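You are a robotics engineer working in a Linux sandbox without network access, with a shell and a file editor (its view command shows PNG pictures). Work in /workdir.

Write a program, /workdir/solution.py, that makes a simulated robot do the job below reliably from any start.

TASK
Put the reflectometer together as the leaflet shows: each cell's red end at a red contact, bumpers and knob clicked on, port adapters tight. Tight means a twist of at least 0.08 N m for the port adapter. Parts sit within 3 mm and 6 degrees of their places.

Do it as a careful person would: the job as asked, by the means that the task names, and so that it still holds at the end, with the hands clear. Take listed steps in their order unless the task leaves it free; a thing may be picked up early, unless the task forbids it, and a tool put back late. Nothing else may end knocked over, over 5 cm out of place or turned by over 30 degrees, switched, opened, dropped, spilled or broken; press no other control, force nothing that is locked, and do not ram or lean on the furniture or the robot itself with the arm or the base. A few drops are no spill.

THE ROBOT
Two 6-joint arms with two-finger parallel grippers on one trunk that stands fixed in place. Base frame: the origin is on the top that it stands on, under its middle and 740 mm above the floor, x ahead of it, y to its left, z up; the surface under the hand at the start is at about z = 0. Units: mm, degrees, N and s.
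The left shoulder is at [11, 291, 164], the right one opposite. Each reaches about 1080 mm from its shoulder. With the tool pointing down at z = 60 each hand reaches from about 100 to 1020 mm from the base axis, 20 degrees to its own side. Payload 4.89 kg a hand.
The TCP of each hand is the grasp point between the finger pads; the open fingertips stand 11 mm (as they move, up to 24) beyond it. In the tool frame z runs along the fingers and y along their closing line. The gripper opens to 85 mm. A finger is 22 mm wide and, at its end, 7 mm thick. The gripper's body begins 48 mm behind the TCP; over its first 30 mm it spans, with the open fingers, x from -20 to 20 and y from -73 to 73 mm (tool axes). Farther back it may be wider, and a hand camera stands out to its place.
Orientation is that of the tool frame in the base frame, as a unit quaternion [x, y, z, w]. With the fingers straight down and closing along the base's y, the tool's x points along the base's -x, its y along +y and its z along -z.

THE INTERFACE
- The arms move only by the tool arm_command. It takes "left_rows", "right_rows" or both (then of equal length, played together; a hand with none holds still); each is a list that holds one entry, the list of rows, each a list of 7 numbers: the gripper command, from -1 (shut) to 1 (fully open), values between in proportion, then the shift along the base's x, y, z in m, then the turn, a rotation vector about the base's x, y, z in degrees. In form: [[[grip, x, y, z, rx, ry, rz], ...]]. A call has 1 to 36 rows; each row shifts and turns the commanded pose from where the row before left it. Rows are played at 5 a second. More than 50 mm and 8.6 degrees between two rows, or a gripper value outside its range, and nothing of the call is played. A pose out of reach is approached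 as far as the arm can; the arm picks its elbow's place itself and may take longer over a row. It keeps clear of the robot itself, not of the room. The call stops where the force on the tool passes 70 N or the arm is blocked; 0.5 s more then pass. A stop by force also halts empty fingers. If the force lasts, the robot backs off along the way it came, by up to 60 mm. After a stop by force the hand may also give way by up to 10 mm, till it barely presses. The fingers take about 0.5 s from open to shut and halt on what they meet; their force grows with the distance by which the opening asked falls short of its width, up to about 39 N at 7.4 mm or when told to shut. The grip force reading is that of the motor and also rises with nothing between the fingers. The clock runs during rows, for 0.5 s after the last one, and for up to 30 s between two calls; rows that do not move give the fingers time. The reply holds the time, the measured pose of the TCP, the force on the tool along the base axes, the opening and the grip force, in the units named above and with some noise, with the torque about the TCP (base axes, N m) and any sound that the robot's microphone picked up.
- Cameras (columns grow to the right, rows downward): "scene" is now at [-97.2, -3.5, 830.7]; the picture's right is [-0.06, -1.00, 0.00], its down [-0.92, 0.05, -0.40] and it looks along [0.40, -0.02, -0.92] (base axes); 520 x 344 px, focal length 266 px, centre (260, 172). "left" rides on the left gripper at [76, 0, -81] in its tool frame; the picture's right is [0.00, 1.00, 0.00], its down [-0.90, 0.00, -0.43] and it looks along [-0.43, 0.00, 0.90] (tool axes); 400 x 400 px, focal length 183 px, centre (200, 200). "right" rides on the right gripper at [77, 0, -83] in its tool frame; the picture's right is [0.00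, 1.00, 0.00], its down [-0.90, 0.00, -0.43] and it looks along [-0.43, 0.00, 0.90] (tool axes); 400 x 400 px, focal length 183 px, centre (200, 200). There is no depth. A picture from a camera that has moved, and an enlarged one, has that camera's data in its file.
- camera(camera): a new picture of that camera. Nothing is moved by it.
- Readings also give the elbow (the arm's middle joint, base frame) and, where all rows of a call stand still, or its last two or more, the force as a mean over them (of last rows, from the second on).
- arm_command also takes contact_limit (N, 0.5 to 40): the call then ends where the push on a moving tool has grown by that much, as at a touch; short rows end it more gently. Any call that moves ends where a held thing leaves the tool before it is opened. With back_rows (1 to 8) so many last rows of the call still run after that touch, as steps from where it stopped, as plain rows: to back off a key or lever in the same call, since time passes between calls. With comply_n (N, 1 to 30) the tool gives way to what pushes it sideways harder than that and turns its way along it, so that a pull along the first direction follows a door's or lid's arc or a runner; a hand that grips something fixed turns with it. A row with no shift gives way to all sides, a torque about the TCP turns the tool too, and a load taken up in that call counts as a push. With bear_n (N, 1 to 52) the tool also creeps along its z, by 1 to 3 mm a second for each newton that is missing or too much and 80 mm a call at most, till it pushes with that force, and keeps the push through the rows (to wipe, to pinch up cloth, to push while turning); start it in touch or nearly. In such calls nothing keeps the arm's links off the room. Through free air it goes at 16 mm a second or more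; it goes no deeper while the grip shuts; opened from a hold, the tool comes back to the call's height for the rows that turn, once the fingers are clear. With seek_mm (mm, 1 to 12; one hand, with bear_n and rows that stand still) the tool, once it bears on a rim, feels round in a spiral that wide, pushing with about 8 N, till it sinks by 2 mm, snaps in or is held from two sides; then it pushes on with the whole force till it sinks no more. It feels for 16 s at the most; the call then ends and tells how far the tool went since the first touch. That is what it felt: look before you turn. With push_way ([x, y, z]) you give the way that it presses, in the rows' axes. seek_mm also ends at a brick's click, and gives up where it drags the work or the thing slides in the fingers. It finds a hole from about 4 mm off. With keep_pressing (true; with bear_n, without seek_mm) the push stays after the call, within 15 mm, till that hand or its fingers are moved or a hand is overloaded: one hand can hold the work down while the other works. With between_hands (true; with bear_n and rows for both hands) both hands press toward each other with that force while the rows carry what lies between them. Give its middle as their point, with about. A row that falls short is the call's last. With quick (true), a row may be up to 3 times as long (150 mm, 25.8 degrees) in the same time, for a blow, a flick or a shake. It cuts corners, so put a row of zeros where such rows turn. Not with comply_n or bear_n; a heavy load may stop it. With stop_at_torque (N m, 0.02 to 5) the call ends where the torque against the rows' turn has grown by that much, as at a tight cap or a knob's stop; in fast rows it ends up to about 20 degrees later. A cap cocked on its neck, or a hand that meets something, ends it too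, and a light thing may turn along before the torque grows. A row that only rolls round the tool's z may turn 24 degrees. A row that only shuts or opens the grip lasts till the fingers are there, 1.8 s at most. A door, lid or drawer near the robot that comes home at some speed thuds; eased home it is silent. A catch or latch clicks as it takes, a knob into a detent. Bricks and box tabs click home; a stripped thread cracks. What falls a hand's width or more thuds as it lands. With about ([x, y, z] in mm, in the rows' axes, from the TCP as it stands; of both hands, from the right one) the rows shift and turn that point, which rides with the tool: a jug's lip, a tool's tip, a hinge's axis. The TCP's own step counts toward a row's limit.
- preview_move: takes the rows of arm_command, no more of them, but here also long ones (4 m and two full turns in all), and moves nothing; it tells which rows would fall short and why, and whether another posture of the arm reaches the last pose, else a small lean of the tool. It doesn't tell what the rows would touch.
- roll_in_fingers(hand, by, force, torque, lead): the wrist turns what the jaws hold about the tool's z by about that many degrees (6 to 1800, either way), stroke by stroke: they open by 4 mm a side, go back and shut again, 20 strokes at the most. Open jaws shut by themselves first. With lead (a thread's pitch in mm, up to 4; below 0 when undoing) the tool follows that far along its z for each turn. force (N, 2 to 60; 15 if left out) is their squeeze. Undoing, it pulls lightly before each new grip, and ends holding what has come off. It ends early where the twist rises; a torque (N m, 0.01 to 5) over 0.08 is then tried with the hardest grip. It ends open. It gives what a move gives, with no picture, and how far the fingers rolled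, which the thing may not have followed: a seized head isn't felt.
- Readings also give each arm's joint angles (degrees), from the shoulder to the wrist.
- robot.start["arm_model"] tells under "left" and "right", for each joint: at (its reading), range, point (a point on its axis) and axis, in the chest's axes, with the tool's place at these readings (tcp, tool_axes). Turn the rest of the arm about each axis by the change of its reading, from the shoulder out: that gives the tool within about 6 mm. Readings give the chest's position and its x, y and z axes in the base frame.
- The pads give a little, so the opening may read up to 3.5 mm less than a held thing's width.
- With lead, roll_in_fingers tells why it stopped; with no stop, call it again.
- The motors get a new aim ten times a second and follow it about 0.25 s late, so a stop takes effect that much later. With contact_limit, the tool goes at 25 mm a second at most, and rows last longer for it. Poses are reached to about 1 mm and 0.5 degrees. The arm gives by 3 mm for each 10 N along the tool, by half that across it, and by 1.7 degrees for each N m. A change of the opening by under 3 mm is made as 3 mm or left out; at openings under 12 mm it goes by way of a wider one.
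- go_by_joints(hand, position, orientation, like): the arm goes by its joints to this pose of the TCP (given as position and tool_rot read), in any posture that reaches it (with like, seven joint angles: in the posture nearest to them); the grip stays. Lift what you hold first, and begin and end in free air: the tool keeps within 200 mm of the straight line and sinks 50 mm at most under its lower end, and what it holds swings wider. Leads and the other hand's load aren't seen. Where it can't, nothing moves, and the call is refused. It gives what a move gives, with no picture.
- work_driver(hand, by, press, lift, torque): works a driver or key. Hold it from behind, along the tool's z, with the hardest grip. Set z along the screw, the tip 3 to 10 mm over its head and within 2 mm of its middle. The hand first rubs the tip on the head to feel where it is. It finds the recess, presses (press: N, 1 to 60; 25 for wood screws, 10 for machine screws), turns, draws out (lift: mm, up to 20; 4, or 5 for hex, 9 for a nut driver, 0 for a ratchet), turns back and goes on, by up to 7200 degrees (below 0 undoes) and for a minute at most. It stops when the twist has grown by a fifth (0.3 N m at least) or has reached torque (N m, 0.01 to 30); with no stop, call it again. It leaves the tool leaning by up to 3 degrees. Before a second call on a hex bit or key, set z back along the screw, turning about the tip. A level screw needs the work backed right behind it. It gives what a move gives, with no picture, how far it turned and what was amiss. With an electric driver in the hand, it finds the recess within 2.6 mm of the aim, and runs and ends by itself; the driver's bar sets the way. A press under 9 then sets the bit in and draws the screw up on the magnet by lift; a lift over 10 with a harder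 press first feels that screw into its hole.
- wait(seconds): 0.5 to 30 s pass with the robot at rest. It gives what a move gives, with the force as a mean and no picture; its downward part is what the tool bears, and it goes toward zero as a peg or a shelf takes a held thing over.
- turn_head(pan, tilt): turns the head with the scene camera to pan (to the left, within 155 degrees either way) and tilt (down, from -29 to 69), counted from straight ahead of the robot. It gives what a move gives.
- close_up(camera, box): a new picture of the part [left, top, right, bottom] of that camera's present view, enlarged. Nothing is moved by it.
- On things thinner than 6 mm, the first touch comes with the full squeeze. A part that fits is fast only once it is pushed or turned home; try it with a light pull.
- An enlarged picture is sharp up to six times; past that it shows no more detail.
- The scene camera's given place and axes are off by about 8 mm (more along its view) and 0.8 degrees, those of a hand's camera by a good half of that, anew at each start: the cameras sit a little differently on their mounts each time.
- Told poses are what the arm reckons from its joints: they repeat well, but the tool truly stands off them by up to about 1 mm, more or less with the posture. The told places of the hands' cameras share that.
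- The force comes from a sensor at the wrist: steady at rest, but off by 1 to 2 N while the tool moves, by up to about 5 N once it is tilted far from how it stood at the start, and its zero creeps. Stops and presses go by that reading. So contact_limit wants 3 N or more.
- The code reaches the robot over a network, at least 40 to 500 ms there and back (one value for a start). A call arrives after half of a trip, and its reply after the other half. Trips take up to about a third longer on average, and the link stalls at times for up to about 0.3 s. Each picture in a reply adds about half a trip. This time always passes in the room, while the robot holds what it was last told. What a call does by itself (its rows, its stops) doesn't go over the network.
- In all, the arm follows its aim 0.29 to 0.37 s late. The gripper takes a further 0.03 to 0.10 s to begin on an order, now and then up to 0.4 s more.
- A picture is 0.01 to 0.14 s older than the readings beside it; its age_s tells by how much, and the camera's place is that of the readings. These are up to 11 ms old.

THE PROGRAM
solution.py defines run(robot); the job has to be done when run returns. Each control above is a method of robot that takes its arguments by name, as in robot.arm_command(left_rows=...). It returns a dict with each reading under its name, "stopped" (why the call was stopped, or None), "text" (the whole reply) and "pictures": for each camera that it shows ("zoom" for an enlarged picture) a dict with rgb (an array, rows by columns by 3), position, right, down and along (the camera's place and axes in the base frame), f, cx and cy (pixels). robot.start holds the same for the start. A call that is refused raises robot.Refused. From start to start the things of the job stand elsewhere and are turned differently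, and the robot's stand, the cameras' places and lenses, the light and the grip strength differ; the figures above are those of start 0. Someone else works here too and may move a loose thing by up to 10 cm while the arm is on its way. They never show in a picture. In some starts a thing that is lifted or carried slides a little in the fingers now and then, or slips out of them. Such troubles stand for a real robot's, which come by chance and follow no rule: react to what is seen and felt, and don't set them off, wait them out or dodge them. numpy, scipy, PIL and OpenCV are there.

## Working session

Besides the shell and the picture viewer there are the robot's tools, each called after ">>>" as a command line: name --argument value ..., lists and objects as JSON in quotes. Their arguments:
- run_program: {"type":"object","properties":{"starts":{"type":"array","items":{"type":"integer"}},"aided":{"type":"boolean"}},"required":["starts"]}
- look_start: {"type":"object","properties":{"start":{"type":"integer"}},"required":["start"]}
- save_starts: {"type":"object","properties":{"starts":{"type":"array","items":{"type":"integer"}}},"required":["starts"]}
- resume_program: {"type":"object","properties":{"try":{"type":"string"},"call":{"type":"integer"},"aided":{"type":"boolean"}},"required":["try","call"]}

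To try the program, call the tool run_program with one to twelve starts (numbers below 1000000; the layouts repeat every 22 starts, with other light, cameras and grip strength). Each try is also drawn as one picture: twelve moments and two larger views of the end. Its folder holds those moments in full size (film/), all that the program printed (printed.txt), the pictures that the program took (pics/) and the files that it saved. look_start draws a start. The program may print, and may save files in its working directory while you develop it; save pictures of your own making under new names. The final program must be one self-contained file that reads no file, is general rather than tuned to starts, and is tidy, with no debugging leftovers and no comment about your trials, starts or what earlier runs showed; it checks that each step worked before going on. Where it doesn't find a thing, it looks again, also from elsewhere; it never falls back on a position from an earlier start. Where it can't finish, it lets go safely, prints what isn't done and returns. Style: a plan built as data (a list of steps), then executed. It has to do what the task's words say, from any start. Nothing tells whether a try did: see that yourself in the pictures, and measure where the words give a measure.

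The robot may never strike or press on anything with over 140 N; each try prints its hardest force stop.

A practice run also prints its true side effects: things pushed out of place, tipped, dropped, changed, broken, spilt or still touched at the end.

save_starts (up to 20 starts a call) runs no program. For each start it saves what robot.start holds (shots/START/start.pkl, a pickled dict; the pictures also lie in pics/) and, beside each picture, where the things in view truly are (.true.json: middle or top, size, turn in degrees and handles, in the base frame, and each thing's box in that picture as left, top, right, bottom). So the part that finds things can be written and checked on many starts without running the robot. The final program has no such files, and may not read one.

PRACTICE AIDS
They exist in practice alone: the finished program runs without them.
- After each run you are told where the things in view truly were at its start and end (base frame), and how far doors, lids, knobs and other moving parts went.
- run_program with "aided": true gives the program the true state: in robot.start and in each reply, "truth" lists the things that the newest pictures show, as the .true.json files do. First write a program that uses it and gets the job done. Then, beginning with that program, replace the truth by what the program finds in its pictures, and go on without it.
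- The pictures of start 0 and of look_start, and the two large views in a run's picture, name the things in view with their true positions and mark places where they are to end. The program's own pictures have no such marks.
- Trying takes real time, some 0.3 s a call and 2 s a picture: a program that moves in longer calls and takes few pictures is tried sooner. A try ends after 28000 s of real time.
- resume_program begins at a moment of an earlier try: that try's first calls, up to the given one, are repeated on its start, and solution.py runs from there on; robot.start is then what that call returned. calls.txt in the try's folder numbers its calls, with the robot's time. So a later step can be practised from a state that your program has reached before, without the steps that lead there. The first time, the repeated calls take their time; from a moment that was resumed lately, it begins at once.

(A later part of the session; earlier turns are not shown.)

```bash
cd /workdir && cat src/55_planner*
```

```text
# --------------------------------------------------------------------------- what is where

class Bench:
    """What is known to lie where: the leaflet, the loose things and the work with the parts fitted to it."""

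    def __init__(self, arms):
        self.arms, self.leaflet, self.work, self.loose = arms, None, None, []
        self.fitted = [Thing(BACK, np.eye(4))]

    @property
    def things(self):
        return [thing for thing in (self.leaflet, self.work, *self.loose) if thing]

    @property
    def ceiling(self):
        """A height that clears everything but the leaflet."""
        return max([44] + [thing.cloud[:, 2].max() for thing in self.things if thing is not self.leaflet]) + 14

    def bodies(self, but=None):
        return [thing.body for thing in self.things if thing is not but]

    def obstacles(self, but=None, above=-np.inf):
        points = np.vstack([np.empty((0, 3))] + [thing.cloud for thing in self.things if thing is not but])
        return points[points[:, 2] > above]

    def near(self, pose, kind, but=None):
        """The points of things that a hand working at a part in this pose could meet."""
        points = self.obstacles(but, pose[2, 3] - 25)
        return points[norm(points[:, :2] - pose[:2, 3], axis=1) < kind.radius + 50 + 2 * points[:, 2]]

    def could_lie(self, thing):
        """Whether a thing that seems to have been seen is neither in the air nor in another."""
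        kind, points = thing.kind, self.obstacles(self.leaflet)
        return (min(thing.cloud[:, 2].min(), gap(kind.bounds, thing.pose, points)) < 7
                and gap(kind.bounds * [0.6, 0.6, 1], thing.pose, points) > -4 - 20 * kind.large)

    def missing(self, part):
        kinds = [thing.kind for thing in self.fitted + self.loose] + [arm.held for arm in self.arms if arm.held]
        return part.count - sum(kind.part is part for kind in kinds)

    def seat_of(self, step):
        return self.work.pose @ next(part.pose for part in self.fitted if part.kind is step.base) @ step.seat

    def seats_of(self, step):
        """A step's seat in each of the turns that leave its part looking the same."""
        return [self.seat_of(step) @ at(yaw=yaw) for yaw in range(0, 360, step.kind.period or 15)]

    def misfit(self, step, pose):
        """How far a pose is from a step's seat: sideways (mm), upward (mm) and in angle (degrees)."""
        off = inv(self.seat_of(step)) @ pose
        turn = abs(wrap(yaw_of(off), step.kind.period)) if step.kind.period else 0
        return norm(off[:2, 3]), off[2, 3], max(turn, tilt_of(off))

    def is_at_seat(self, step, thing):
        aside, up, angle = self.misfit(step, thing.pose)
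        return thing.kind is step.kind and aside < 5 and up < step.rest + 2.5 and angle < 4

    def fit(self, step, thing):
        """Makes a loose thing that sits in a step's seat a part of the work."""
        seat = self.seat_of(step)
        if thing.kind.large:
            off = inv(seat) @ thing.pose
            seat = seat @ at(*np.clip(off[:2, 3], -1.2, 1.2), 0, np.clip(yaw_of(off), -0.7, 0.7))
        self.loose.remove(thing)
        self.fitted.append(Thing(thing.kind, inv(self.work.pose) @ seat))
        self.work.kind = Kind("work", [solid.moved(part.pose) for part in self.fitted for solid in part.kind.solids],
                              "orange", 360)


# --------------------------------------------------------------------------- planning moves

# A way to take a thing: by which arm and grip, the tool's pose in the thing's frame, the kind that is then
# carried and its pose in the tool, whether it can go straight to its seat, and the cost.
Pick = namedtuple("Pick", "arm grip grasp kind hold direct cost")
FOOT_ROOM = 112


def grasp_pose(kind, grip, turn, lean=0, low=False):
    """The tool's pose in a part's frame. A leaning tool leans away from its camera, the pads upright."""
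    sine = math.sin(math.radians(lean))
    offset, floor = min(6.0, 15 * sine), max(1.8, grip.z / 2) if low and not kind.large else grip.z
    tips = at(grip.x, grip.y, floor + (11 - offset) * sine, grip.yaw + turn)
    return tips @ frame(spin([0, lean, 0])) @ DOWN @ at(offset, 0, -tip_reach(grip.width))


def grasps(thing, grip, lean, direct):
    """The tool's poses in a thing's frame, each with the kind that is then carried and its pose in the tool.

    The direct way with a tipped part is a leaning grasp that can be swung over to right it.
    """
    kind = thing.kind
    if kind.righted and direct:
        (righted, tipping), sine, cosine = kind.righted, math.sin(math.radians(lean)), math.cos(math.radians(lean))
        tips = at(yaw=grip.yaw) @ at(1 + 11 * cosine - righted.size[2] / 2, 0, 1.8 + 11 * sine)
        pose = tips @ frame(spin([0, lean, 0])) @ DOWN @ at(z=-tip_reach(grip.width), yaw=180 * (lean < 45))
        turns = range(0, 360, kind.period or 15) if lean > 30 and grip is kind.grips[0] else ()
        return [(at(yaw=turn) @ pose, righted, inv(pose) @ tipping) for turn in turns]
    if direct and lean > 35 * bool(kind.period):
        return []
    poses = [grasp_pose(kind, grip, turn, lean, not direct and tilt_of(thing.pose) < 4)
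             for turn in range(0, 360, 180 if kind.period else 15)]
    return [(pose, kind, inv(pose)) for pose in poses]


def cheapest(options):
    """Of (cost, ...) options those that are possible, the cheapest first."""
    return sorted((option for option in options if option[0] < np.inf), key=lambda option: option[0])


class Planner:
    """Chooses poses and ways that keep a hand clear of things and of the robot, and travels those ways."""

    def __init__(self, rig, bench):
        self.rig, self.bench, self.failures = rig, bench, []

    # ---- keeping clear

    def room(self, arm, tool):
        """How far the hand and its load are from the robot itself; far below 0 if the pose is out of reach."""
        limbs, other = arm.limbs(tool), self.rig.other(arm)
        if limbs is None:
            return -1000.0
        balls, leaflet = np.vstack([HEAD_POST, other.resting_limbs]), self.bench.leaflet
        apart = (norm(limbs[:, None, :3] - balls[:, :3], axis=2) - limbs[:, 3:] - balls[:, 3]).min()
        if leaflet:
            apart = min(apart, gap(LEAFLET_FACE, leaflet.pose @ LEAFLET_SLOPE, limbs[:, :3], limbs[:, 3]) - 15)
        balls = np.vstack([balls, limbs[:-4]])
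        load = gap(arm.held.bounds, tool @ arm.hold, balls[:, :3], balls[:, 3]) + 15 if arm.held else np.inf
        return min(apart, load, gap(hand_boxes(60), tool, balls[:, :3], balls[:, 3]))

    def strain(self, arm, tool, opening, points, slack=2.0):
        """The cost of working at a pose: 0 with room all round, infinite where the hand surely does not fit."""
        boxes = hand_boxes(opening)
        room = self.room(arm, tool) if (boxes * tool[2, :3]).min(1).sum(1).min() + tool[2, 3] > 0 else 0
        clear = gap(boxes, tool, points) if room > 5 else -np.inf
        if clear < -slack:
            return np.inf
        failed = sum(arm is by and norm((tool - tried)[:3, 3]) < 25
                     and norm(spin_of(tool @ inv(tried)) * [3, 3, 1]) < 28 for by, tried in self.failures)
        stretch = max(0, norm(tool[:2, 3] - arm.shoulder[:2]) - 600)
        return max(0, 32 - room) / 2 + max(0, 10 - clear) ** 2 / 8 + 20 * (clear < 0) + 25 * failed + stretch / 20

    def effort(self, arm, tool):
        return abs(arm.posture(tool) - arm.posture(arm.aim)) @ [0.02, 0, 0, 0.006, 0, 0]

    def backed_off(self, tool):
        """The tool drawn back along its fingers until they are above everything."""
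        return tool @ at(z=min(0, (self.bench.ceiling + 26 - tool[2, 3]) / tool[2, 2]))

    def hover(self, tool, kind, hold):
        """The tool raised until the part in it is above everything else."""
        return shifted(tool, UP * max(0, self.bench.ceiling - carry(tool @ hold, kind.cloud)[:, 2].min()))

    def way_out(self, arm):
        """The poses that take a hand up from among things, its load first drawn away from the arms' feet."""
        if not arm.held:
            poses = [self.backed_off(arm.aim)]
            return poses if poses[0][2, 3] > arm.aim[2, 3] + 3 else []
        if self.hover(arm.aim, arm.held, arm.hold)[2, 3] < arm.aim[2, 3] + 5:
            return []
        poses = []
        for foot in (each.shoulder for each in self.rig.arms):
            spokes = (carry(arm.aim @ arm.hold, arm.held.cloud) - foot) * [1, 1, 0]
            spoke = spokes[norm(spokes, axis=1).argmin()]
            if norm(spoke) < FOOT_ROOM:
                poses = [shifted(arm.aim, UP * 10), shifted(arm.aim, UP * 12 + FOOT_ROOM * unit(spoke) - spoke)]
        last = [arm.aim, *poses][-1]
        straight = self.hover(last, arm.held, arm.hold)
        slanted = self.hover(self.backed_off(shifted(last, UP * 18)), arm.held, arm.hold)
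        if min(self.clearance(arm, slanted), 10) > self.clearance(arm, straight) + 2:
            return [*poses, shifted(last, UP * 18), slanted]
        return [*poses, straight]

    def clearance(self, arm, tool, points=None):
        """How far, up to 20 mm, the hand and its load are from everything high enough to be met on the way."""
        points = self.bench.obstacles(above=30) if points is None else points
        points = points[norm(points[:, :2] - tool[:2, 3], axis=1) < 240]
        load = gap(arm.held.bounds, tool @ arm.hold, points) + 6 if arm.held else np.inf
        short_of_easel = (self.bench.leaflet.pose - tool)[0, 3] + 140 if self.bench.leaflet else np.inf
        return min(self.room(arm, tool) - 5, load, gap(hand_boxes(60), tool, points), short_of_easel, 20)

    def is_free(self, arm, poses):
        """Whether a way through poses keeps its distance, or at least gains it from either end."""
        points, tools = self.bench.obstacles(above=30), poses[:1]
        for ends in zip(poses, poses[1:]):
            tools += arm.path(*ends, 40, 40)
        first, last = (self.clearance(arm, tool, points) for tool in (tools[0], tools[-1]))
        return all(self.clearance(arm, tools[i], points) >= min(first + i - 4, last + len(tools) - i - 5, 14)
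                   for i in sorted(range(len(tools)), key=lambda index: index % 5))

    def route(self, arm, start, goal):
        """The poses to pass on a short way between two poses that keeps clear of everything."""
        ends, options = np.array([arm.posture(start), arm.posture(goal)]), [(0, [])]
        for lift, reach, roll in itertools.product((0, 50, 120, 260), (None, 520, 440, 380, 320), ((0, 1), (0, 0), (1, 1))):
            vias = ends + [0, 0, lift, 0, 0, 0]
            vias[:, 1], vias[:, 2], vias[:, 3] = reach or vias[:, 1], np.minimum(vias[:, 2], 340), ends[roll, 3]
            legs = np.diff([ends[0], *vias, ends[1]], axis=0) * [8, 1, 1, 4, 0, 0]
            options.append((norm(legs, axis=1).sum(), [arm.pose_at(posture) for posture in vias]))
        for _, vias in cheapest(options):
            if self.is_free(arm, [start, *vias, goal]):
                return [*vias, goal]
        raise Setback(f"the {arm.name} arm has no free way")

    def way(self, arm, goal):
        first = self.way_out(arm)
        return [*first, *self.route(arm, [arm.aim, *first][-1], goal)]

    def travel(self, arm, goal):
        """Takes a hand from wherever it is to a pose in free air, the other arm out of its way."""
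        self.park(self.rig.other(arm))
        if norm((arm.aim - goal)[:3, 3]) > 2 or norm(spin_of(goal @ inv(arm.aim))) > 1:
            arm.go(*self.way(arm, goal))

    def park(self, arm):
        if norm((arm.aim - arm.rest)[:3, 3]) > 20:
            high = shifted(arm.aim, UP * max(0, 330 - arm.aim[2, 3]))
            arm.go(*(self.way(arm, arm.rest) if self.bench.leaflet else [high, *self.route(arm, high, arm.rest)]))

    def allows(self, arm, *poses):
        """Whether the robot agrees that an arm can go through poses; if not, the last is shunned from now on."""
        self.park(self.rig.other(arm))
        with contextlib.suppress(Setback):
            if arm.can_go(*self.way(arm, poses[0]), *poses[1:]):
                return True
        note("not allowed", arm.name, poses[-1])  #DEV
        self.failures.append((arm, poses[-1]))
        return False

    # ---- choosing poses

    def easiest(self, tools, opening, points):
        """The arm and the one of these tool poses with which work is easiest."""
        options = [(self.strain(arm, tool, opening, points) + self.strain(arm, self.backed_off(tool), opening, ())
                    + self.effort(arm, tool), arm, tool) for arm in self.rig.arms if not arm.held for tool in tools]
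        for _, arm, tool in cheapest(options)[:12]:
            if self.allows(arm, self.backed_off(tool), tool):
                return arm, tool
        raise Setback("neither hand can get there")

    def deliveries(self, arm, thing, hold, width, places):
        """The costs and poses of those places that an arm can bring a thing to, the best first."""
        kind, points, options = thing.kind, self.bench.near(places[0], thing.kind, thing), []
        for place in places:
            tool = place @ inv(hold)
            cost = self.strain(arm, tool, width + 4, points)
            if cost < np.inf:
                cost += self.strain(arm, self.hover(tool, kind, hold), width, ())
            options.append((cost + (self.effort(arm, tool) if arm.held else abs(arm.posture(tool)[3]) / 150), place))
        return cheapest(options)

    def picks(self, thing, step, detour, leans=(0, 15, 25, 35, 45, 55)):
        """The ways to take a thing, the best first. The detour is the cost of setting it down on the way."""
        kind, points, picks = thing.kind, self.bench.near(thing.pose, thing.kind, thing), []
        seats, slack = self.bench.seats_of(step), 2 if thing.seen_close else 8
        for lean, direct in itertools.product(leans, (True, False)):
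            toll = 0 if direct and kind.righted else lean / 3 + 10 * bool(lean) + (0 if direct else detour)
            if min([999, *(pick.cost for pick in picks)]) < toll:
                continue
            for arm, grip in itertools.product(self.rig.arms, kind.grips):
                onward, to_seat = None, direct and not kind.righted
                for grasp, carried, hold in grasps(thing, grip, lean, direct):
                    tool = thing.pose @ grasp
                    cost = self.strain(arm, tool, grip.width + 8, points, slack)
                    if cost == np.inf:
                        continue
                    if onward is None or kind.period:
                        onward = self.deliveries(arm, thing, hold, grip.width, seats) if to_seat else [(0,)]
                    cost += self.strain(arm, self.backed_off(tool), grip.width + 8, points[points[:, 2] > 40], slack)
                    if onward and cost < np.inf:
                        cost += max(0, onward[0][0] - 12) + onward[0][0] / 4 + toll + grip.cost + self.effort(arm, tool)
                        picks.append(Pick(arm, grip, grasp, carried, hold, to_seat, cost))
        return sorted(picks, key=lambda pick: pick.cost)

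    def lookout(self, arm, tool, thing):
        """A pose near a tool pose at a thing from which the camera sees that as nearly from above as it can."""
        above, points = self.backed_off(tool), self.bench.obstacles(above=40)
        lifted = shifted(above, UP * max(0, thing.kind.radius - 60))
        across = (thing.pose - lifted @ arm.camera)[:3, 3] * [1, 1, 0]
        across += lifted[:3, 0] * [1, 1, 0] * max(0, thing.kind.radius - 40) * 0.8
        for share in (0.9, 0.6, 0.3):
            tool = shifted(lifted, share * across)
            if self.room(arm, tool) > 32 and gap(hand_boxes(70), tool, points) > 10:
                return tool
        return above

    def beside(self, arm, seat):
        """A place next to a seat over which a large part can be held without hiding the work from the camera."""
        options = [(1000, seat)]
        for place in (seat @ at(x, y) for x, y in ((0, -130), (0, 130), (-150, 0), (150, 0))):
            tool = self.hover(place @ inv(arm.hold), arm.held, arm.hold)
            cost = tool[:3, 0] @ place[:3, 3] / 20 + self.strain(arm, tool, 30, ())
            options.append((cost - 10 * self.clearance(arm, tool), place))
        return cheapest(options)[0][1]

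    def clearing(self, arm, step):
        """The costs and poses of free places where an arm can set its load down to be taken again."""
        kind, held, points = arm.held, arm.load.pose, self.bench.obstacles()[::3]
        low, spots, options = points[points[:, 2] < 150, :2], [], []
        for spot in itertools.product(range(130, 470, 20), range(-400, 401, 20)):
            feet = min(norm(spot - each.shoulder[:2]) for each in self.rig.arms)
            if feet > 280 and norm(spot) > 190 and norm(spot - arm.shoulder[:2]) < 680:
                free = norm(low - spot, axis=1).min() - kind.size[1] / 2
                spots.append((max(0, 60 - free) + norm(held[:2, 3] - spot) / 40 + abs(spot[1]) / 60, spot))
        chosen = []
        for cost, spot in sorted(spots):
            if len(chosen) < 16 and all(norm(np.subtract(spot, other)) > 30 for other in chosen):
                chosen.append(spot)
                close, turns = points[norm(points[:, :2] - spot, axis=1) < 260], []
                for turn in range(-180, 180, 20):
                    place = at(*spot, 0, turn)
                    free = min(gap(kind.bounds, place, close), 35)
                    strain = self.strain(arm, place @ inv(arm.hold), arm.width + 10, close) if free > 6 else np.inf
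                    turns.append((cost / 2 + strain + norm(spin_of(place @ inv(held))) / 60 + (35 - free) / 2, place))
                options += cheapest(turns)[:13 if kind.righted else 4:3]
        weighed = []
        for cost, place in cheapest(options):
            if all(cost < best for best, _ in weighed):
                onward = self.picks(Thing(kind, place, True), step, np.inf, (35, 55) if kind.righted else (0,))
                weighed.append((cost + (max(0, onward[0].cost - 8) if onward else 60), place))
        return cheapest(weighed)
```

```bash
cd /workdir && cat src/58_scout*
```

```text
# --------------------------------------------------------------------------- looking

class Scout:
    """Keeps the bench's list of things true, with the cameras of the head and of the hands."""

    def __init__(self, rig, bench, planner):
        self.rig, self.bench, self.planner, self.phantoms = rig, bench, planner, []

    def is_phantom(self, thing):
        """Whether a closer look has twice failed to show such a thing at that place."""
        return thing.count_in([other for other in self.phantoms if other.kind is thing.kind]) > 1

    def list_loose(self, chart):
        """Lists what a chart shows of the things that are missing, and stands those on a holder on its floor."""
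        bench = self.bench
        for kind in LOOSE:
            if bench.missing(kind) > 0:
                found = [thing for thing in find_loose(chart, kind, bench.things) if not self.is_phantom(thing)]
                bench.loose += found[:bench.missing(kind)]
        for thing, holder in itertools.product(bench.loose, repeat=2):
            if holder.kind in (TRAY, STAND) and thing.kind.radius < 40:
                floor = holder.kind.solids[0].points.max(0)
                if np.all(abs((inv(holder.pose) @ thing.pose)[:2, 3]) < floor[:2]):
                    sight = chart.view.eye - thing.pose[:3, 3]
                    thing.pose = shifted(thing.pose, sight * (floor[2] - thing.pose[2, 3]) / sight[2])

    def survey(self):
        """Finds everything anew with the head's camera, the arms out of its way."""
        rig, bench = self.rig, self.bench
        for arm in sorted(rig.arms, key=lambda each: each.aim[2, 3]):
            self.planner.park(arm)
        rig.call("turn_head", pan=0, tilt=64)
        view = rig.overview()
        kind = bench.work.kind if bench.work else BACK
        leaflet, shell = find_leaflet(view), find_shell(Chart(view, WORK_AREA), kind, bench.work)
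        note("survey", leaflet, shell)  #DEV
        if leaflet is None or shell is None:
            raise Setback("the leaflet and the back shell were not both found")
        bench.leaflet, bench.work = Thing(LEAFLET, leaflet), Thing(kind, at(*shell[:2, 3], 0, yaw_of(shell)))
        if not all(arm.calibrated for arm in rig.arms):
            for arm in reversed(rig.arms):
                self.calibrate(arm)
            rig.mount = inv(view.told) @ bench.work.pose @ inv(shell) @ view.pose
            view.set_mount(rig.mount)
            leaflet = find_leaflet(view)
            if leaflet is not None:
                bench.leaflet.pose = leaflet
        earlier, bench.loose = bench.loose, []
        self.list_loose(Chart(view, bench.leaflet.pose[:2, 3] + BEFORE_LEAFLET))
        for thing in earlier:
            if bench.missing(thing.kind.part) > 0 and not thing.count_in(bench.loose):
                bench.loose.append(thing)
        note("missing", [(k.name, bench.missing(k)) for k in LOOSE if bench.missing(k)])  #DEV

    def calibrate(self, arm):
        """Finds how a hand's camera sits on its mount, by looking at the back shell from three sides."""
        work, views, poses = self.bench.work, [], []
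        arm.mount = np.eye(4)
        heading = arm.posture(shifted(DOWN, work.pose[:3, 3]))[0]
        for roll, height in ((-105, 130), (0, 180), (105, 130)):
            tool = at(*work.pose[:2, 3], height, heading + roll * arm.side) @ at(x=30) @ DOWN
            self.planner.travel(arm, max((shifted(tool, [x, 0, 0]) for x in (0, 25, 50, 75)),
                                         key=lambda each: min(self.planner.room(arm, each), 35)))
            views.append(arm.look(work.cloud, 20))
            pose, _ = sweep(views[-1], work.kind.solids, poses[-1] if poses else work.pose, (), 40, 3, 18)
            pose, merit = confirm(views[-1], work.kind, pose, (), True)
            note("calibration view", pose, merit)  #DEV
            if merit < 0.4:
                raise Setback(f"the {arm.name} camera did not find the back shell")
            poses.append(pose)
        system = np.vstack([np.c_[-view.pose[:3, :3], np.eye(3)[:, :2]] for view in views])
        *shift, x, y = np.linalg.lstsq(system, np.concatenate([pose[:3, 3] for pose in poses]), rcond=None)[0]
        for view in views:
            view.set_mount(at(*shift))
        pose = at(x, y, 0, yaw_of(poses[1]))
        for reach in (3.0, 1.5):
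            pose, support, _, mount = fit(views, work.kind.solids, pose, reach=reach, mount_freedom=(5, 5, 5, 1, 1, 1))
        note("calibrated", arm.name, pose, support, mount[:3, 3], spin_of(mount))  #DEV
        if support < 0.6:
            raise Setback(f"the {arm.name} camera's views of the back shell disagree")
        work.pose, arm.mount, arm.calibrated = pose, mount, True

    def look_round(self, point, part):
        """Looks down on the bench round a point with a hand's camera, and closely at what might be the part."""
        tools = [at(point[0] + back, point[1], 210, yaw) @ at(x=30) @ DOWN for yaw in range(0, 360, 30)
                 for back in ([-60] if point[0] > 400 else [0, 90] if point[0] < 250 else [0])]
        arm, tool = self.planner.easiest(tools, 85, self.bench.obstacles(above=100))
        arm.set_opening(85)
        self.planner.travel(arm, tool)
        view = arm.look([(point[0] + x, point[1] + y, 0) for x, y in corners_of(130, 130)])
        chart, things = Chart(view, np.add(point[:2], [[-200], [200]])), self.bench.things
        spots = [thing.pose[:3, 3] for thing in find_loose(chart, part, things)] + chart.strangers(part, things)
        note("spots", *spots)  #DEV
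        for index, spot in enumerate(spots[:4]):
            if self.bench.missing(part) and all(norm((spot - other)[:2]) > 12 for other in spots[:index]):
                with contextlib.suppress(Setback):
                    self.examine(spot, part)

    def examine(self, point, part):
        """Looks at a point from two sides for a part that may lie there anyhow, and lists it."""
        bench, planner, views = self.bench, self.planner, []
        tools = [at(*point[:2], 10, yaw) @ frame(spin([0, lean, 0])) @ at(z=bench.ceiling + 20 + part.radius) @ DOWN
                 for yaw in range(0, 360, 20) for lean in (0, 30)]
        arm, tool = planner.easiest(tools, 85, bench.obstacles(above=60))
        arm.set_opening(85)
        for pose in (planner.lookout(arm, tool, Thing(part, at(*point))), tool):
            planner.travel(arm, pose)
            views.append(arm.look([point], part.radius + 28))
        for thing in find_fallen(views, part, point, bench.bodies()):
            thing.kind = right_way_up(views[0], thing)
            if bench.could_lie(thing) and not self.is_phantom(thing):
                note("examined", part.name, part.lies.index(thing.kind), thing.pose); [show(v.badly_lit(point), thing.kind.solids, thing.pose) for v in views]  #DEV
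                thing.level(views[0].eye)
                bench.loose.append(thing)
                return

    def search(self, part, point=None):
        """Looks for one more of a kind of part: round a point, with the head, then all over with the hands."""
        middle, missing = self.bench.leaflet.pose[1, 3], self.bench.missing(part)
        spots = [self.bench.work.pose[:3, 3]] + [(x, middle + y * way) for x, way in ((150, 1), (410, -1))
                                                 for y in range(-390, 391, 260)]
        looks = [functools.partial(self.look_round, point, part)] * (point is not None) + [self.survey]
        for look in looks + [functools.partial(self.look_round, spot, part) for spot in spots]:
            with contextlib.suppress(Setback):
                look()
            if self.bench.missing(part) < missing:
                return
        self.phantoms = []
        raise Setback(f"no {part.name} was found")

    def sight(self, arm, thing):
        """Measures a loose thing with a hand's camera, and gives the view."""
        kind, others = thing.kind, self.bench.bodies(thing)
        view = arm.look(thing.cloud, 16)
        view = view.badly_lit(thing.pose[:3, 3]) if thing.askew else view
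        pose, _ = sweep(view, kind.solids, thing.pose, others, 14, kind.period and 5, 12 * kind.large)
        pose, merit = confirm(view, kind, pose, others, kind.large or kind is CELL)
        note("sighted", kind.name, pose, merit, "off", (pose - thing.pose)[:3, 3]); show(view, kind.solids, pose, others)  #DEV
        if merit < 0.4 or right_way_up(view, Thing(kind, pose)) is not kind:
            self.bench.loose.remove(thing)
            self.phantoms.append(thing)
            raise Lost(f"the {kind.name} does not lie as it seemed to", thing.pose[:3, 3])
        thing.pose, thing.seen_close = pose, True
        return view

    def sight_again(self, arm, thing, first):
        """Checks from a second side that a thing still lies where a first view showed it, and finds its height."""
        kind, others = thing.kind, self.bench.bodies(thing)
        view = arm.look(thing.cloud, 8)
        view = view if first.well_lit else view.badly_lit(thing.pose[:3, 3])
        tilt = 4 if kind in (CELL, BOARD, FRONT) or thing.askew else 0
        pose = fit([first, view], kind.solids, thing.pose, others, kind.freedom((3, 3, 4), (tilt, tilt, 3)), 4).pose
        support = fit([view], kind.solids, pose, others, kind.freedom((1, 1, 0), (0, 0, 1))).support
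        note("again", kind.name, pose, support, "off", (pose - thing.pose)[:3, 3]); show(view, kind.solids, pose, others)  #DEV
        if support < 0.3:
            raise Setback(f"the {kind.name} has moved")
        thing.pose = pose
        thing.level(first.eye)

    def find_work(self, arm):
        """Measures where the work stands; if it has been moved, finds it again."""
        work = self.bench.work
        view, others = arm.look(work.cloud, 5), self.bench.bodies(work) + ([arm.load.body] if arm.held else [])
        starts = [sweep(view, work.kind.solids, work.pose, others, *limits)[0] for limits in ((6, 2), (24, 5))]
        result = likeliest(fit([view], work.kind.solids, at(*pose[:2, 3], 0, yaw_of(pose)), others,
                               (5, 5, 0.3, 0.1, 0.1, 3)) for pose in starts)[0]
        note("work", result.pose, result.support, result.edges); show(view, work.kind.solids, result.pose, others)  #DEV
        if result.support < 0.32:
            self.planner.failures.append((arm, arm.aim))
            self.survey()
            raise Setback("the work was not where it had been")
        work.pose = at(*result.pose[:3, 3], yaw_of(result.pose))

    def find_hold(self, arm):
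        """Measures how the part sits in the fingers."""
        pads = at(z=tip_reach(arm.width) - 6)
        solids, others = [solid.moved(inv(pads) @ arm.hold) for solid in arm.held.solids], self.bench.bodies()
        pose, twist = arm.pose @ pads, float(arm.held.period > 0)
        view = arm.look(arm.load.cloud, 10).badly_lit(pose[:3, 3])
        best = fit([view], solids, pose, others, (0.8, 1, 0.4, 0.5 * twist, 2 * twist, twist))
        note("in hand", arm.held.name, best.support, best.edges, (inv(pose) @ best.pose)[:3, 3], spin_of(inv(pose) @ best.pose)); show(view, solids, best.pose, others)  #DEV
        if best.support < 0.7:
            slid = find_slid(view, solids, pose, others, twist)
            note("slid?", slid.support, slid.edges, (inv(pose) @ slid.pose)[:3, 3], spin_of(inv(pose) @ slid.pose)); show(view, solids, slid.pose, others)  #DEV
            best = slid if slid.support > max(best.support + 0.2, 0.5) else best
        if best.support > 0.35:
            arm.hold = inv(arm.pose) @ best.pose @ inv(pads) @ arm.hold

    def check_seat(self, arm, step, thing):
        """Makes sure that a thing which should lie in a step's seat is seen to do so."""
        self.find_work(arm)
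        kind, others = thing.kind, self.bench.bodies(thing)
        seat = min(self.bench.seats_of(step), key=lambda each: norm(spin_of(each @ inv(thing.pose)))) @ at(z=step.rest)
        view, freedom = arm.look(thing.cloud, 8), kind.freedom((2, 2, 0.2), (0.6, 0.6, 3))
        pose, support, _, _ = likeliest(fit([each], kind.solids, seat, others, freedom, 2.5)
                                        for each in (view, view.badly_lit(seat[:3, 3])))[0]
        aside, _, angle = self.bench.misfit(step, pose)
        note("inspect", kind.name, inv(seat) @ pose, support, "likeness", likeness(view, kind.solids, pose, others)); show(view, kind.solids, pose, others)  #DEV
        if support < 0.45 or likeness(view, kind.solids, pose, others) < 0.5 or aside > 2.6 or angle > 3:
            self.bench.loose.remove(thing)
            raise Lost(f"the {kind.name} does not seem to lie in its seat", seat[:3, 3])
        thing.pose = pose
```

```bash
cd /workdir && cat src/60_job*; cat dev/harness.py; cat tmp/drop.py
```

```text
# --------------------------------------------------------------------------- the job

ATTEMPTS = 14
# The arm ignores very small steps, so exact poses are always approached along these offsets.
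RUN_UP = [(4, -4, 8), (2, -2, 8), (0, 0, 6), (0, 0, 3), (0, 0, 1.5), (0, 0, 0), (0, 0, 0)]
TIGHT = 0.14


class Job:
    """Carries out the steps of the plan."""

    def __init__(self, robot):
        self.rig = Rig(robot)
        self.bench = Bench(self.rig.arms)
        self.planner = Planner(self.rig, self.bench)
        self.scout = Scout(self.rig, self.bench, self.planner)

    # ---- taking a part and letting it go

    def take(self, thing, step, detour):
        """Looks at a thing from close by and picks it up; gives the pick that was used."""
        planner, view, looked_from = self.planner, None, None
        thing.tries += 1
        for _ in range(12):
            picks = planner.picks(thing, step, detour)
            if not picks:
                break
            pick = picks[0]
            arm, tool = pick.arm, thing.pose @ pick.grasp
            note("pick", thing.kind.name, thing.pose, arm.name, pick.grip, "lie", thing.kind.part.lies.index(thing.kind), pick.direct, pick.cost, arm.posture(tool), "room", planner.room(arm, tool))  #DEV
            arm.set_opening(pick.grip.width + 9)
            lookout = [planner.lookout(arm, tool, thing)] * (looked_from is not arm)
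            if not planner.allows(arm, *lookout, planner.backed_off(tool), tool):
                continue
            if lookout:
                planner.travel(arm, *lookout)
                view, looked_from = self.scout.sight(arm, thing), arm
                continue
            planner.failures.append((arm, tool))
            planner.travel(arm, planner.backed_off(tool))
            self.scout.sight_again(arm, thing, view)
            self.close_on(thing, pick)
            planner.failures.pop()
            return pick
        raise Setback(f"no hand can get at the {thing.kind.name}")

    def close_on(self, thing, pick):
        arm, tool = pick.arm, thing.pose @ pick.grasp
        if not (arm.creep(tool @ at(z=-28), 5, 5) and arm.creep(tool, 3, 4)):
            raise Setback(f"the fingers met something on their way down to the {thing.kind.name}")
        opening = arm.jaws(0)
        if not -4.5 < opening - pick.grip.width < 2:
            arm.jaws(max(opening, pick.grip.width) + 9)
            raise Setback(f"the fingers shut to {opening} mm on the {thing.kind.name}")
        self.bench.loose.remove(thing)
        short = (inv(arm.pose) @ tool)[:3, 3] * [1, 0, 1]
        arm.held, arm.hold, arm.width = pick.kind, at(*short) @ pick.hold, pick.grip.width

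    def let_go(self, arm, spare=4.5):
        """Opens the fingers and lifts the hand; gives the thing that was left behind."""
        thing, arm.held = arm.load, None
        self.bench.loose.append(thing)
        arm.jaws(max(arm.width + spare, arm.reading("opening")))
        arm.go(self.planner.backed_off(arm.aim), pace=25)
        return thing

    def bring(self, arm, options):
        """The first of (cost, place) options that the robot agrees the arm can bring its load to."""
        for _, place in options[:10]:
            tool = place @ inv(arm.hold)
            if self.planner.allows(arm, self.planner.hover(tool, arm.held, arm.hold), tool):
                return place
        raise Setback(f"the {arm.name} hand cannot bring the {arm.held.name} there")

    def hover_over(self, arm, place):
        self.planner.travel(arm, self.planner.hover(place @ inv(arm.hold), arm.held, arm.hold))

    def set_down(self, arm, step):
        """Puts what an arm holds on a free place, from where it can be taken better."""
        place = self.bring(arm, self.planner.clearing(arm, step))
        note("set down at", place)  #DEV
        self.hover_over(arm, place)
        self.scout.find_hold(arm)
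        self.hover_over(arm, place)
        tool = place @ inv(arm.hold)
        if arm.creep(shifted(tool, UP * 5), 5, 5):
            arm.creep(shifted(tool, -UP * 3), 1.2, 3)
        if (arm.pose - tool)[2, 3] > 9:
            self.planner.failures.append((arm, tool))
            raise Setback(f"something is in the way where the {arm.held.name} was to be set down")
        self.let_go(arm, 8)

    # ---- putting a part in its seat

    def settle(self, arm, goal):
        """Brings the tool from above to a pose in free air as exactly as it goes; tells whether it got there."""
        trim = np.zeros(3)
        if not arm.creep(shifted(goal, RUN_UP[0]), 5, 5):
            return False
        for _ in range(3):
            if not arm.play([shifted(goal, trim + offset) for offset in RUN_UP], contact_limit=5):
                return False
            miss = (goal - arm.pose)[:3, 3] * [1, 1, 0]
            note("trim", miss, spin_of(goal @ inv(arm.pose)))  #DEV
            if norm(miss) < 0.35:
                break
            trim += 0.8 * miss
        return True

    def line_up(self, arm, step, turn):
        """Holds the part over its seat and measures both; gives the tool's pose with the part seated."""
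        def seat():
            return self.bench.seat_of(step) @ turn

        self.hover_over(arm, self.planner.beside(arm, seat()) if arm.held is FRONT else seat())
        self.scout.find_work(arm)
        self.hover_over(arm, seat())
        self.scout.find_hold(arm)
        self.hover_over(arm, seat())
        return seat() @ inv(arm.hold)

    def lower(self, arm, step, goal, may_seek):
        """Lowers the held part until it rests, feeling round on a rim if it may; tells whether it is deep enough."""
        def proud():
            return (arm.pose - goal)[2, 3] - step.rest

        allowed = min((step.depth - step.rest) / 2, 2.4)
        if (self.settle(arm, shifted(goal, UP * (step.depth + 2.5)))
                and arm.creep(shifted(arm.aim, -UP * (step.depth + 8)), 1.2, 4)):
            note("proud", -9.9)  #DEV
            return False
        note("proud", proud(), (arm.pose - goal)[:2, 3])  #DEV
        if may_seek and allowed < proud() < step.depth + 5:
            sank = "sank" in (arm.bear(7, 2, seek_mm=5)["stopped"] or "")
            allowed += 2 * (sank and not step.kind.period)
            note("sought", proud(), sank, (arm.pose - goal)[:2, 3])  #DEV
        return proud() < allowed

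    def insert(self, arm, step):
        """Puts the held part into its seat; tells whether it came to rest there, level and deep enough."""
        kind, bench = arm.held, self.bench
        options = self.planner.deliveries(arm, arm.load, arm.hold, arm.width, bench.seats_of(step))
        turn = inv(bench.seat_of(step)) @ self.bring(arm, options)
        for trial in range(3):
            goal = self.line_up(arm, step, turn)
            if self.lower(arm, step, goal, trial > 0 or not kind.period):
                if kind.period:
                    self.scout.find_hold(arm)
                note("misfit", np.array(bench.misfit(step, arm.load.pose)))  #DEV
                if bench.misfit(step, arm.load.pose)[2] < (2.5 if kind.period and kind is not CELL else 5):
                    return True
        self.planner.failures.append((arm, goal))
        return False

    # ---- making a part fast

    def feel(self, step, thing):
        """Touches the top of a part in its seat with the shut fingertips; gives the arm and the seated tool's pose."""
        top = self.bench.seat_of(step) @ at(z=thing.kind.size[2] + tip_reach(0))
        arm, tool = self.planner.easiest([top @ at(yaw=yaw) @ DOWN for yaw in range(0, 360, 15)], 0,
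                                         self.bench.near(thing.pose, thing.kind, thing))
        self.planner.travel(arm, self.planner.backed_off(tool))
        arm.jaws(0)
        if arm.creep(shifted(tool, UP * 6), 4, 4):
            arm.creep(shifted(tool, -UP * 4), 1.2, 4)
        note("felt", (arm.pose - tool)[:3, 3])  #DEV
        return arm, tool

    def click(self, step, thing):
        """Presses a part home."""
        arm, home = self.feel(step, thing)
        for force in (30, 42):
            if not -2.5 < (arm.pose - home)[2, 3] < step.rest + 2.5:
                break
            heard = arm.bear(force, 6).get("heard")
            arm.play([shifted(home, UP * 5)] * 2)
            arm.creep(shifted(home, -UP * 4), 1.2, 4)
            note("pressed", heard, (arm.pose - home)[:3, 3])  #DEV
            if (arm.pose - home)[2, 3] < (2.0 if heard else 1.2 if force > 30 else -np.inf):
                return
        raise Setback(f"the {thing.kind.name} has not clicked on")

    def screw(self, step, thing):
        """Turns a part that sits on its thread until it is tight."""
        grip, seat = thing.kind.grips[0], self.bench.seat_of(step)
        tools = [shifted(seat, [*(thing.pose - seat)[:2, 3], step.rest]) @ grasp_pose(thing.kind, grip, yaw)
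                 for yaw in range(0, 360, 15)]
        arm, tool = self.planner.easiest(tools, grip.width + 9, self.bench.near(thing.pose, thing.kind, thing))
        arm.set_opening(grip.width + 9)
        self.planner.travel(arm, self.planner.backed_off(tool))
        if not (self.settle(arm, shifted(tool, UP * 18)) and arm.creep(shifted(arm.aim, -UP * 18), 3, 4)):
            raise Setback(f"the fingers met something on their way down to the {thing.kind.name}")
        for _ in range(3):
            reply = arm.yielding("roll_in_fingers", hand=arm.name, by=1080, force=20, torque=TIGHT, lead=1)
            note("rolled", reply["text"][:300].replace("\n", " | "))  #DEV
            if "rose to the torque" in reply["text"]:
                arm, home = self.feel(step, thing)
                if abs((arm.pose - home)[2, 3]) < 1.8:
                    return
                break
        raise Setback(f"the {thing.kind.name} has not come tight")

    # ---- a whole step

    def choose(self, step, last_known):
        """The loose part to use for a step; one that has got lost is looked for first."""
        def candidates():
            return [thing for thing in bench.loose if thing.kind.part is step.kind]

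        bench = self.bench
        if last_known is not None or not candidates():
            self.scout.search(step.kind, last_known)
        return min(candidates(), key=lambda thing: (not bench.is_at_seat(step, thing), thing.tries // 3,
                                                    not thing.seen_close, norm((thing.pose - bench.work.pose)[:2, 3])))

    def attempt(self, step, last_known, detour, regrip):
        """Takes a step on from wherever its part is; tells whether the step is done."""
        if not all(arm.calibrated for arm in self.rig.arms):
            self.scout.survey()
        arm = next((arm for arm in self.rig.arms if arm.held), None)
        if arm is None:
            thing = self.choose(step, last_known)
            if thing.seen_close and self.bench.is_at_seat(step, thing):
                return self.finish(step, thing)
            pick = self.take(thing, step, detour)
            arm, regrip = pick.arm, not pick.direct
        if regrip or arm.held is not step.kind or not self.insert(arm, step):
            self.set_down(arm, step)
            return False
        if step.finish == "screw":
            arm.yielding("roll_in_fingers", hand=arm.name, by=300, force=20, lead=1)
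        thing = self.let_go(arm)
        self.scout.check_seat(arm, step, thing)
        return self.finish(step, thing)

    def finish(self, step, thing):
        """Makes a part that lies in its seat fast. A large one may have hidden things where it lay."""
        if step.finish:
            getattr(self, step.finish)(step, thing)
        self.bench.fit(step, thing)
        if thing.kind.large:
            with contextlib.suppress(Setback):
                self.scout.survey()
        return True

    def perform(self, step):
        """Tries a step until it is done, and tells whether it is."""
        last_known, troubles = None, 0
        self.planner.failures = []
        for count in range(ATTEMPTS):
            try:
                if self.attempt(step, last_known, 14 + 10 * count, troubles > 1):
                    return True
                last_known, troubles = None, 0
            except Setback as setback:
                print(f"Trying again: {setback}.")
                note("SETBACK", setback)  #DEV
                last_known = setback.point if isinstance(setback, Lost) else None
                troubles = troubles + 1 if any(arm.held for arm in self.rig.arms) else 0
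        return False

    def stand_clear(self, step):
        """Sets down whatever is still held and takes both hands away."""
        for arm in self.rig.arms:
            for _ in range(3):
                with contextlib.suppress(Setback):
                    if arm.held:
                        self.set_down(arm, step)
                    self.planner.park(arm)


def run(robot):
    robot = Spy(robot)  #DEV
    job, steps = Job(robot), list(PLAN)
    steps = steps[restore(job):]  #DEV
    while steps and job.perform(steps[0]):
        steps.pop(0)
        checkpoint(job, steps)  #DEV
    job.stand_clear((steps or PLAN)[0])
    last_look(job)  #DEV
    print("Not fitted: " + ", ".join(step.kind.name for step in steps) if steps else "The reflectometer is together.")
import pickle, time, os
_T0 = time.time()
_N = [0]
_PICS = [0]
def _fmt(a):
    if isinstance(a, np.ndarray) and a.shape == (4, 4):
        return "<%.2f %.2f %.2f y%.2f t%.2f>" % (*a[:3, 3], yaw_of(a), tilt_of(a))
    if isinstance(a, np.ndarray):
        return "[" + " ".join("%.2f" % v for v in a.ravel()) + "]"
    if isinstance(a, (float, np.floating)):
        return "%.2f" % a
    if isinstance(a, Grip):
        return "grip(%g,%g,y%g,w%g)" % (a.x, a.y, a.yaw, a.width)
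    return str(a)
def note(*a):
    with open("log.txt", "a") as f:
        print(*[_fmt(x) for x in a], file=f)
class Spy:
    def __init__(s, r):
        s.r, s.start, s.Refused = r, r.start, r.Refused
    def __getattr__(s, name):
        def call(**k):
            _N[0] += 1
            try:
                r = getattr(s.r, name)(**k)
            except s.Refused as e:
                note("    #%d" % _N[0], name, "REFUSED", e)
                raise
            h = k.get("hand") or ("left" if "left_rows" in k else "right" if "right_rows" in k else None)
            o = {a: b for a, b in k.items() if not a.endswith("_rows") and a not in ("hand", "push_way")}
            if name == "preview_move":
                note("    #%d" % _N[0], "preview", r["text"][:200])
            elif h:
                known = ("left", "right", "time", "chest", "head", "text", "pictures", "stopped", "truth")
                extra = {a: b for a, b in r.items() if not a.startswith(known)}
                note("    #%d" % _N[0], "t%.0f/%.0f" % (r["time"], time.time() - _T0), h[0], len(k.get(h + "_rows", [[]])[0]), o or "", r[h + "_position"], "F", r[h + "_wrist_force"], "Tz", r[h + "_wrist_torque"][2],
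                     "o", r[h + "_opening"], r[h + "_finger_force"], r["stopped"] or "", extra or "")
            if "truth" in r and r.get("pictures"):
                s.truth = r["truth"]
            return r
        return call
def record(arm, picture, view):
    _PICS[0] += 1
    if view is not None:
        view.number = _N[0]
    os.makedirs("rec", exist_ok=True)
    d = dict(picture, rgb=cv2.imencode(".png", np.clip(picture["rgb"], 0, 255).astype(np.uint8))[1])
    if arm:
        d.update(mount=arm.mount, gain=arm.gain, tool=arm.pose, opening=arm.reading("opening"), held=arm.held and arm.held.name, hold=arm.hold, hand=arm.name)
    if _JOB:
        d["state"] = _state(_JOB[0])
    pickle.dump(d, open("rec/%04d.pkl" % _N[0], "wb"))
def show(view, solids, pose, others=()):
    im = (255 * (np.clip(view.rgb, 0, 255) / 255) ** .8).astype(np.uint8)
    o = likeliest_outline(view, solids, pose, others, 0.8)
    if len(o.points):
        px = view.project(carry(pose, o.points)); t, f = o.match(pose, .6)
        ok = f & (norm(t - px, axis=1) < 1.6 * np.maximum(.7, .25 * o.scale))
        for p, a in zip(px, ok):
            cv2.circle(im, tuple(np.round(p * 8).astype(int)), 6, (0, 255, 0) if a else (255, 0, 255), -1, cv2.LINE_AA, 3)
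    os.makedirs("fit", exist_ok=True)
    name = "fit/%04d" % getattr(view, "number", _N[0])
    while os.path.exists(name + ".jpg"):
        name += "b"
    cv2.imwrite(name + ".jpg", im[..., ::-1])
    note("      shown", name)
_JOB = []
def _state(job):
    b = job.bench
    return dict(leaflet=b.leaflet and b.leaflet.pose, work=b.work and b.work.pose, loose=[(t.kind.name, t.pose, t.seen_close) for t in b.loose],
                fitted=[(t.kind.name, t.pose) for t in b.fitted], mount=job.rig.mount,
                arms=[(a.mount, a.gain, a.calibrated, a.aim, a.grip, a.held and a.held.name, a.hold) for a in job.rig.arms])
def checkpoint(job, steps):
    n = len(job.bench.fitted)
    note("=== step", n, steps and steps[0].kind.name, "call", _N[0], "cpu", time.process_time())
    pickle.dump(_state(job), open("state_%02d.pkl" % n, "wb"))
    if STOP and n > STOP:
        steps.clear()
def load_state(job, s):
    kinds, b = {k.name: k for k in LOOSE + [BACK]}, job.bench
    kinds["board stand"] = STAND
    b.leaflet = Thing(LEAFLET, s["leaflet"])
    b.fitted = [Thing(kinds[n], p) for n, p in s["fitted"]]
    b.work = Thing(Kind("work", [so.moved(p.pose) for p in b.fitted for so in p.kind.solids], "orange", 360), s["work"], True)
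    b.loose = [Thing(kinds[n], p, c) for n, p, c in s["loose"]]
    job.rig.mount = s["mount"]
    for a, v in zip(job.rig.arms, s["arms"]):
        a.mount, a.gain, a.calibrated, a.aim, a.grip = v[:5]
        a.held, a.hold = v[5] and kinds[v[5]], v[6]
def restore(job):
    _JOB.append(job)
    if not RESUME or job.rig.state["time"] < 5:
        return 0
    s = pickle.load(open(RESUME, "rb"))
    load_state(job, s.get("state", s))
    if "state" in s:
        for a in job.rig.arms:
            a.aim = a.pose
            if a.held: a.width = min((g.width for g in a.held.grips), key=lambda w: abs(w - a.reading("opening")))
    return len(job.bench.fitted) - 1
def snap(arm, name, box=None):
    if box: p = arm.rig.call("close_up", camera=arm.name, box=box)["pictures"]["zoom"]
    else: p = arm.rig.call("camera", camera=arm.name)["pictures"][arm.name]
    cv2.imwrite(name + ".png", np.asarray(p["rgb"])[..., ::-1])
    pickle.dump(dict(p, mount=arm.mount, gain=arm.gain, tool=arm.pose, opening=arm.reading("opening")), open(name + ".pkl", "wb"))
def measure(arm, tag):
    v = arm.look(carry(arm.pose @ arm.hold, arm.held.cloud), 6)
    res = []
    for b in (-12, -8, -4, 0, 4, 8, 12):
        p = arm.pose @ at(z=20) @ frame(spin([0, b, 0])) @ at(z=-20) @ arm.hold
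        r = fit([v.shrunk(2)], arm.held.solids, p, (), (3, 3, 3, 5, 5, 5), 5)
        res.append(fit([v], arm.held.solids, r.pose, (), (3, 3, 3, 5, 5, 5), 2))
    r = max(res, key=lambda r: r.support)
    note(tag, r.support, inv(arm.pose @ arm.hold) @ r.pose, spin_of(inv(arm.pose @ arm.hold) @ r.pose), arm.reading("wrist_torque"))
    show(v, arm.held.solids, r.pose)
def last_look(job):
    if job.bench.leaflet and not STOP:
        v = job.rig.overview()
        p = find_leaflet(v)
        note("END leaflet", "GONE" if p is None else "%.0f %.0f" % (p[0, 3], yaw_of(p)))

class Done(Exception): pass
def fake_insert(self, arm, step):
    note("RECOVERED", arm.held.name, "t", self.rig.state["time"])
    self.scout.find_hold(arm)
    if self.drops == 0:
        self.set_down(arm, step); raise Done()
    self.drops -= 1
    place = self.bring(arm, self.planner.clearing(arm, step))
    base = place @ inv(arm.hold)
    for _ in range(30):
        lean, yaw, h = RNG.uniform(*LEAN), RNG.uniform(-180, 180), RNG.uniform(*HEIGHT)
        tool = at(*place[:2, 3], h, yaw) @ frame(spin([0, lean, 0])) @ DOWN @ at(z=-20)
        if self.planner.strain(arm, tool, 50, self.bench.obstacles()) < 3 and self.planner.allows(arm, shifted(tool, UP*40), tool):
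            break
    self.planner.travel(arm, shifted(tool, UP*40)); arm.go(tool)
    kind, arm.held = arm.held, None
    arm.jaws(min(arm.width + 25, 85))
    arm.go(shifted(tool, UP*40))
    note("DROPPED", kind.name, lean, h, place)
    self.fresh = True
    raise Lost("dropped on purpose", place[:3, 3])
Job.insert = fake_insert
def run(robot):
    robot = Spy(robot); job = Job(robot); restore(job)
    for kind, n in SEQ:
        step = Step(kind, BACK, at(0, 0, 40), 5)
        job.drops, last, count = n, None, 0
        try:
            while count < 6:
                job.fresh = False
                try:
                    job.attempt(step, last, 14 + 10 * count, False); last = None
                except Setback as e:
                    note("SETBACK", e)
                    last = e.point if isinstance(e, Lost) else None
                count = 0 if job.fresh else count + 1
                if job.fresh: job.planner.failures = []
            note("GAVE UP", kind.name)
            job.stand_clear(step)
        except Done:
            pass
_choose = Job.choose
def choose(self, step, last):
    t = _choose(self, step, last)
    c = [x for x in self.bench.loose if x.kind.part is step.kind and x.seen_close]
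    return c[-1] if c else t
Job.choose = choose
def search(self, part, point=None):
    missing = self.bench.missing(part)
    for look in [functools.partial(self.look_round, point, part)] * (point is not None) + [self.survey]:
        with contextlib.suppress(Setback):
            look()
        if self.bench.missing(part) < missing:
            return
    note("NOT FOUND", part.name)
    raise Done()
Scout.search = search
```

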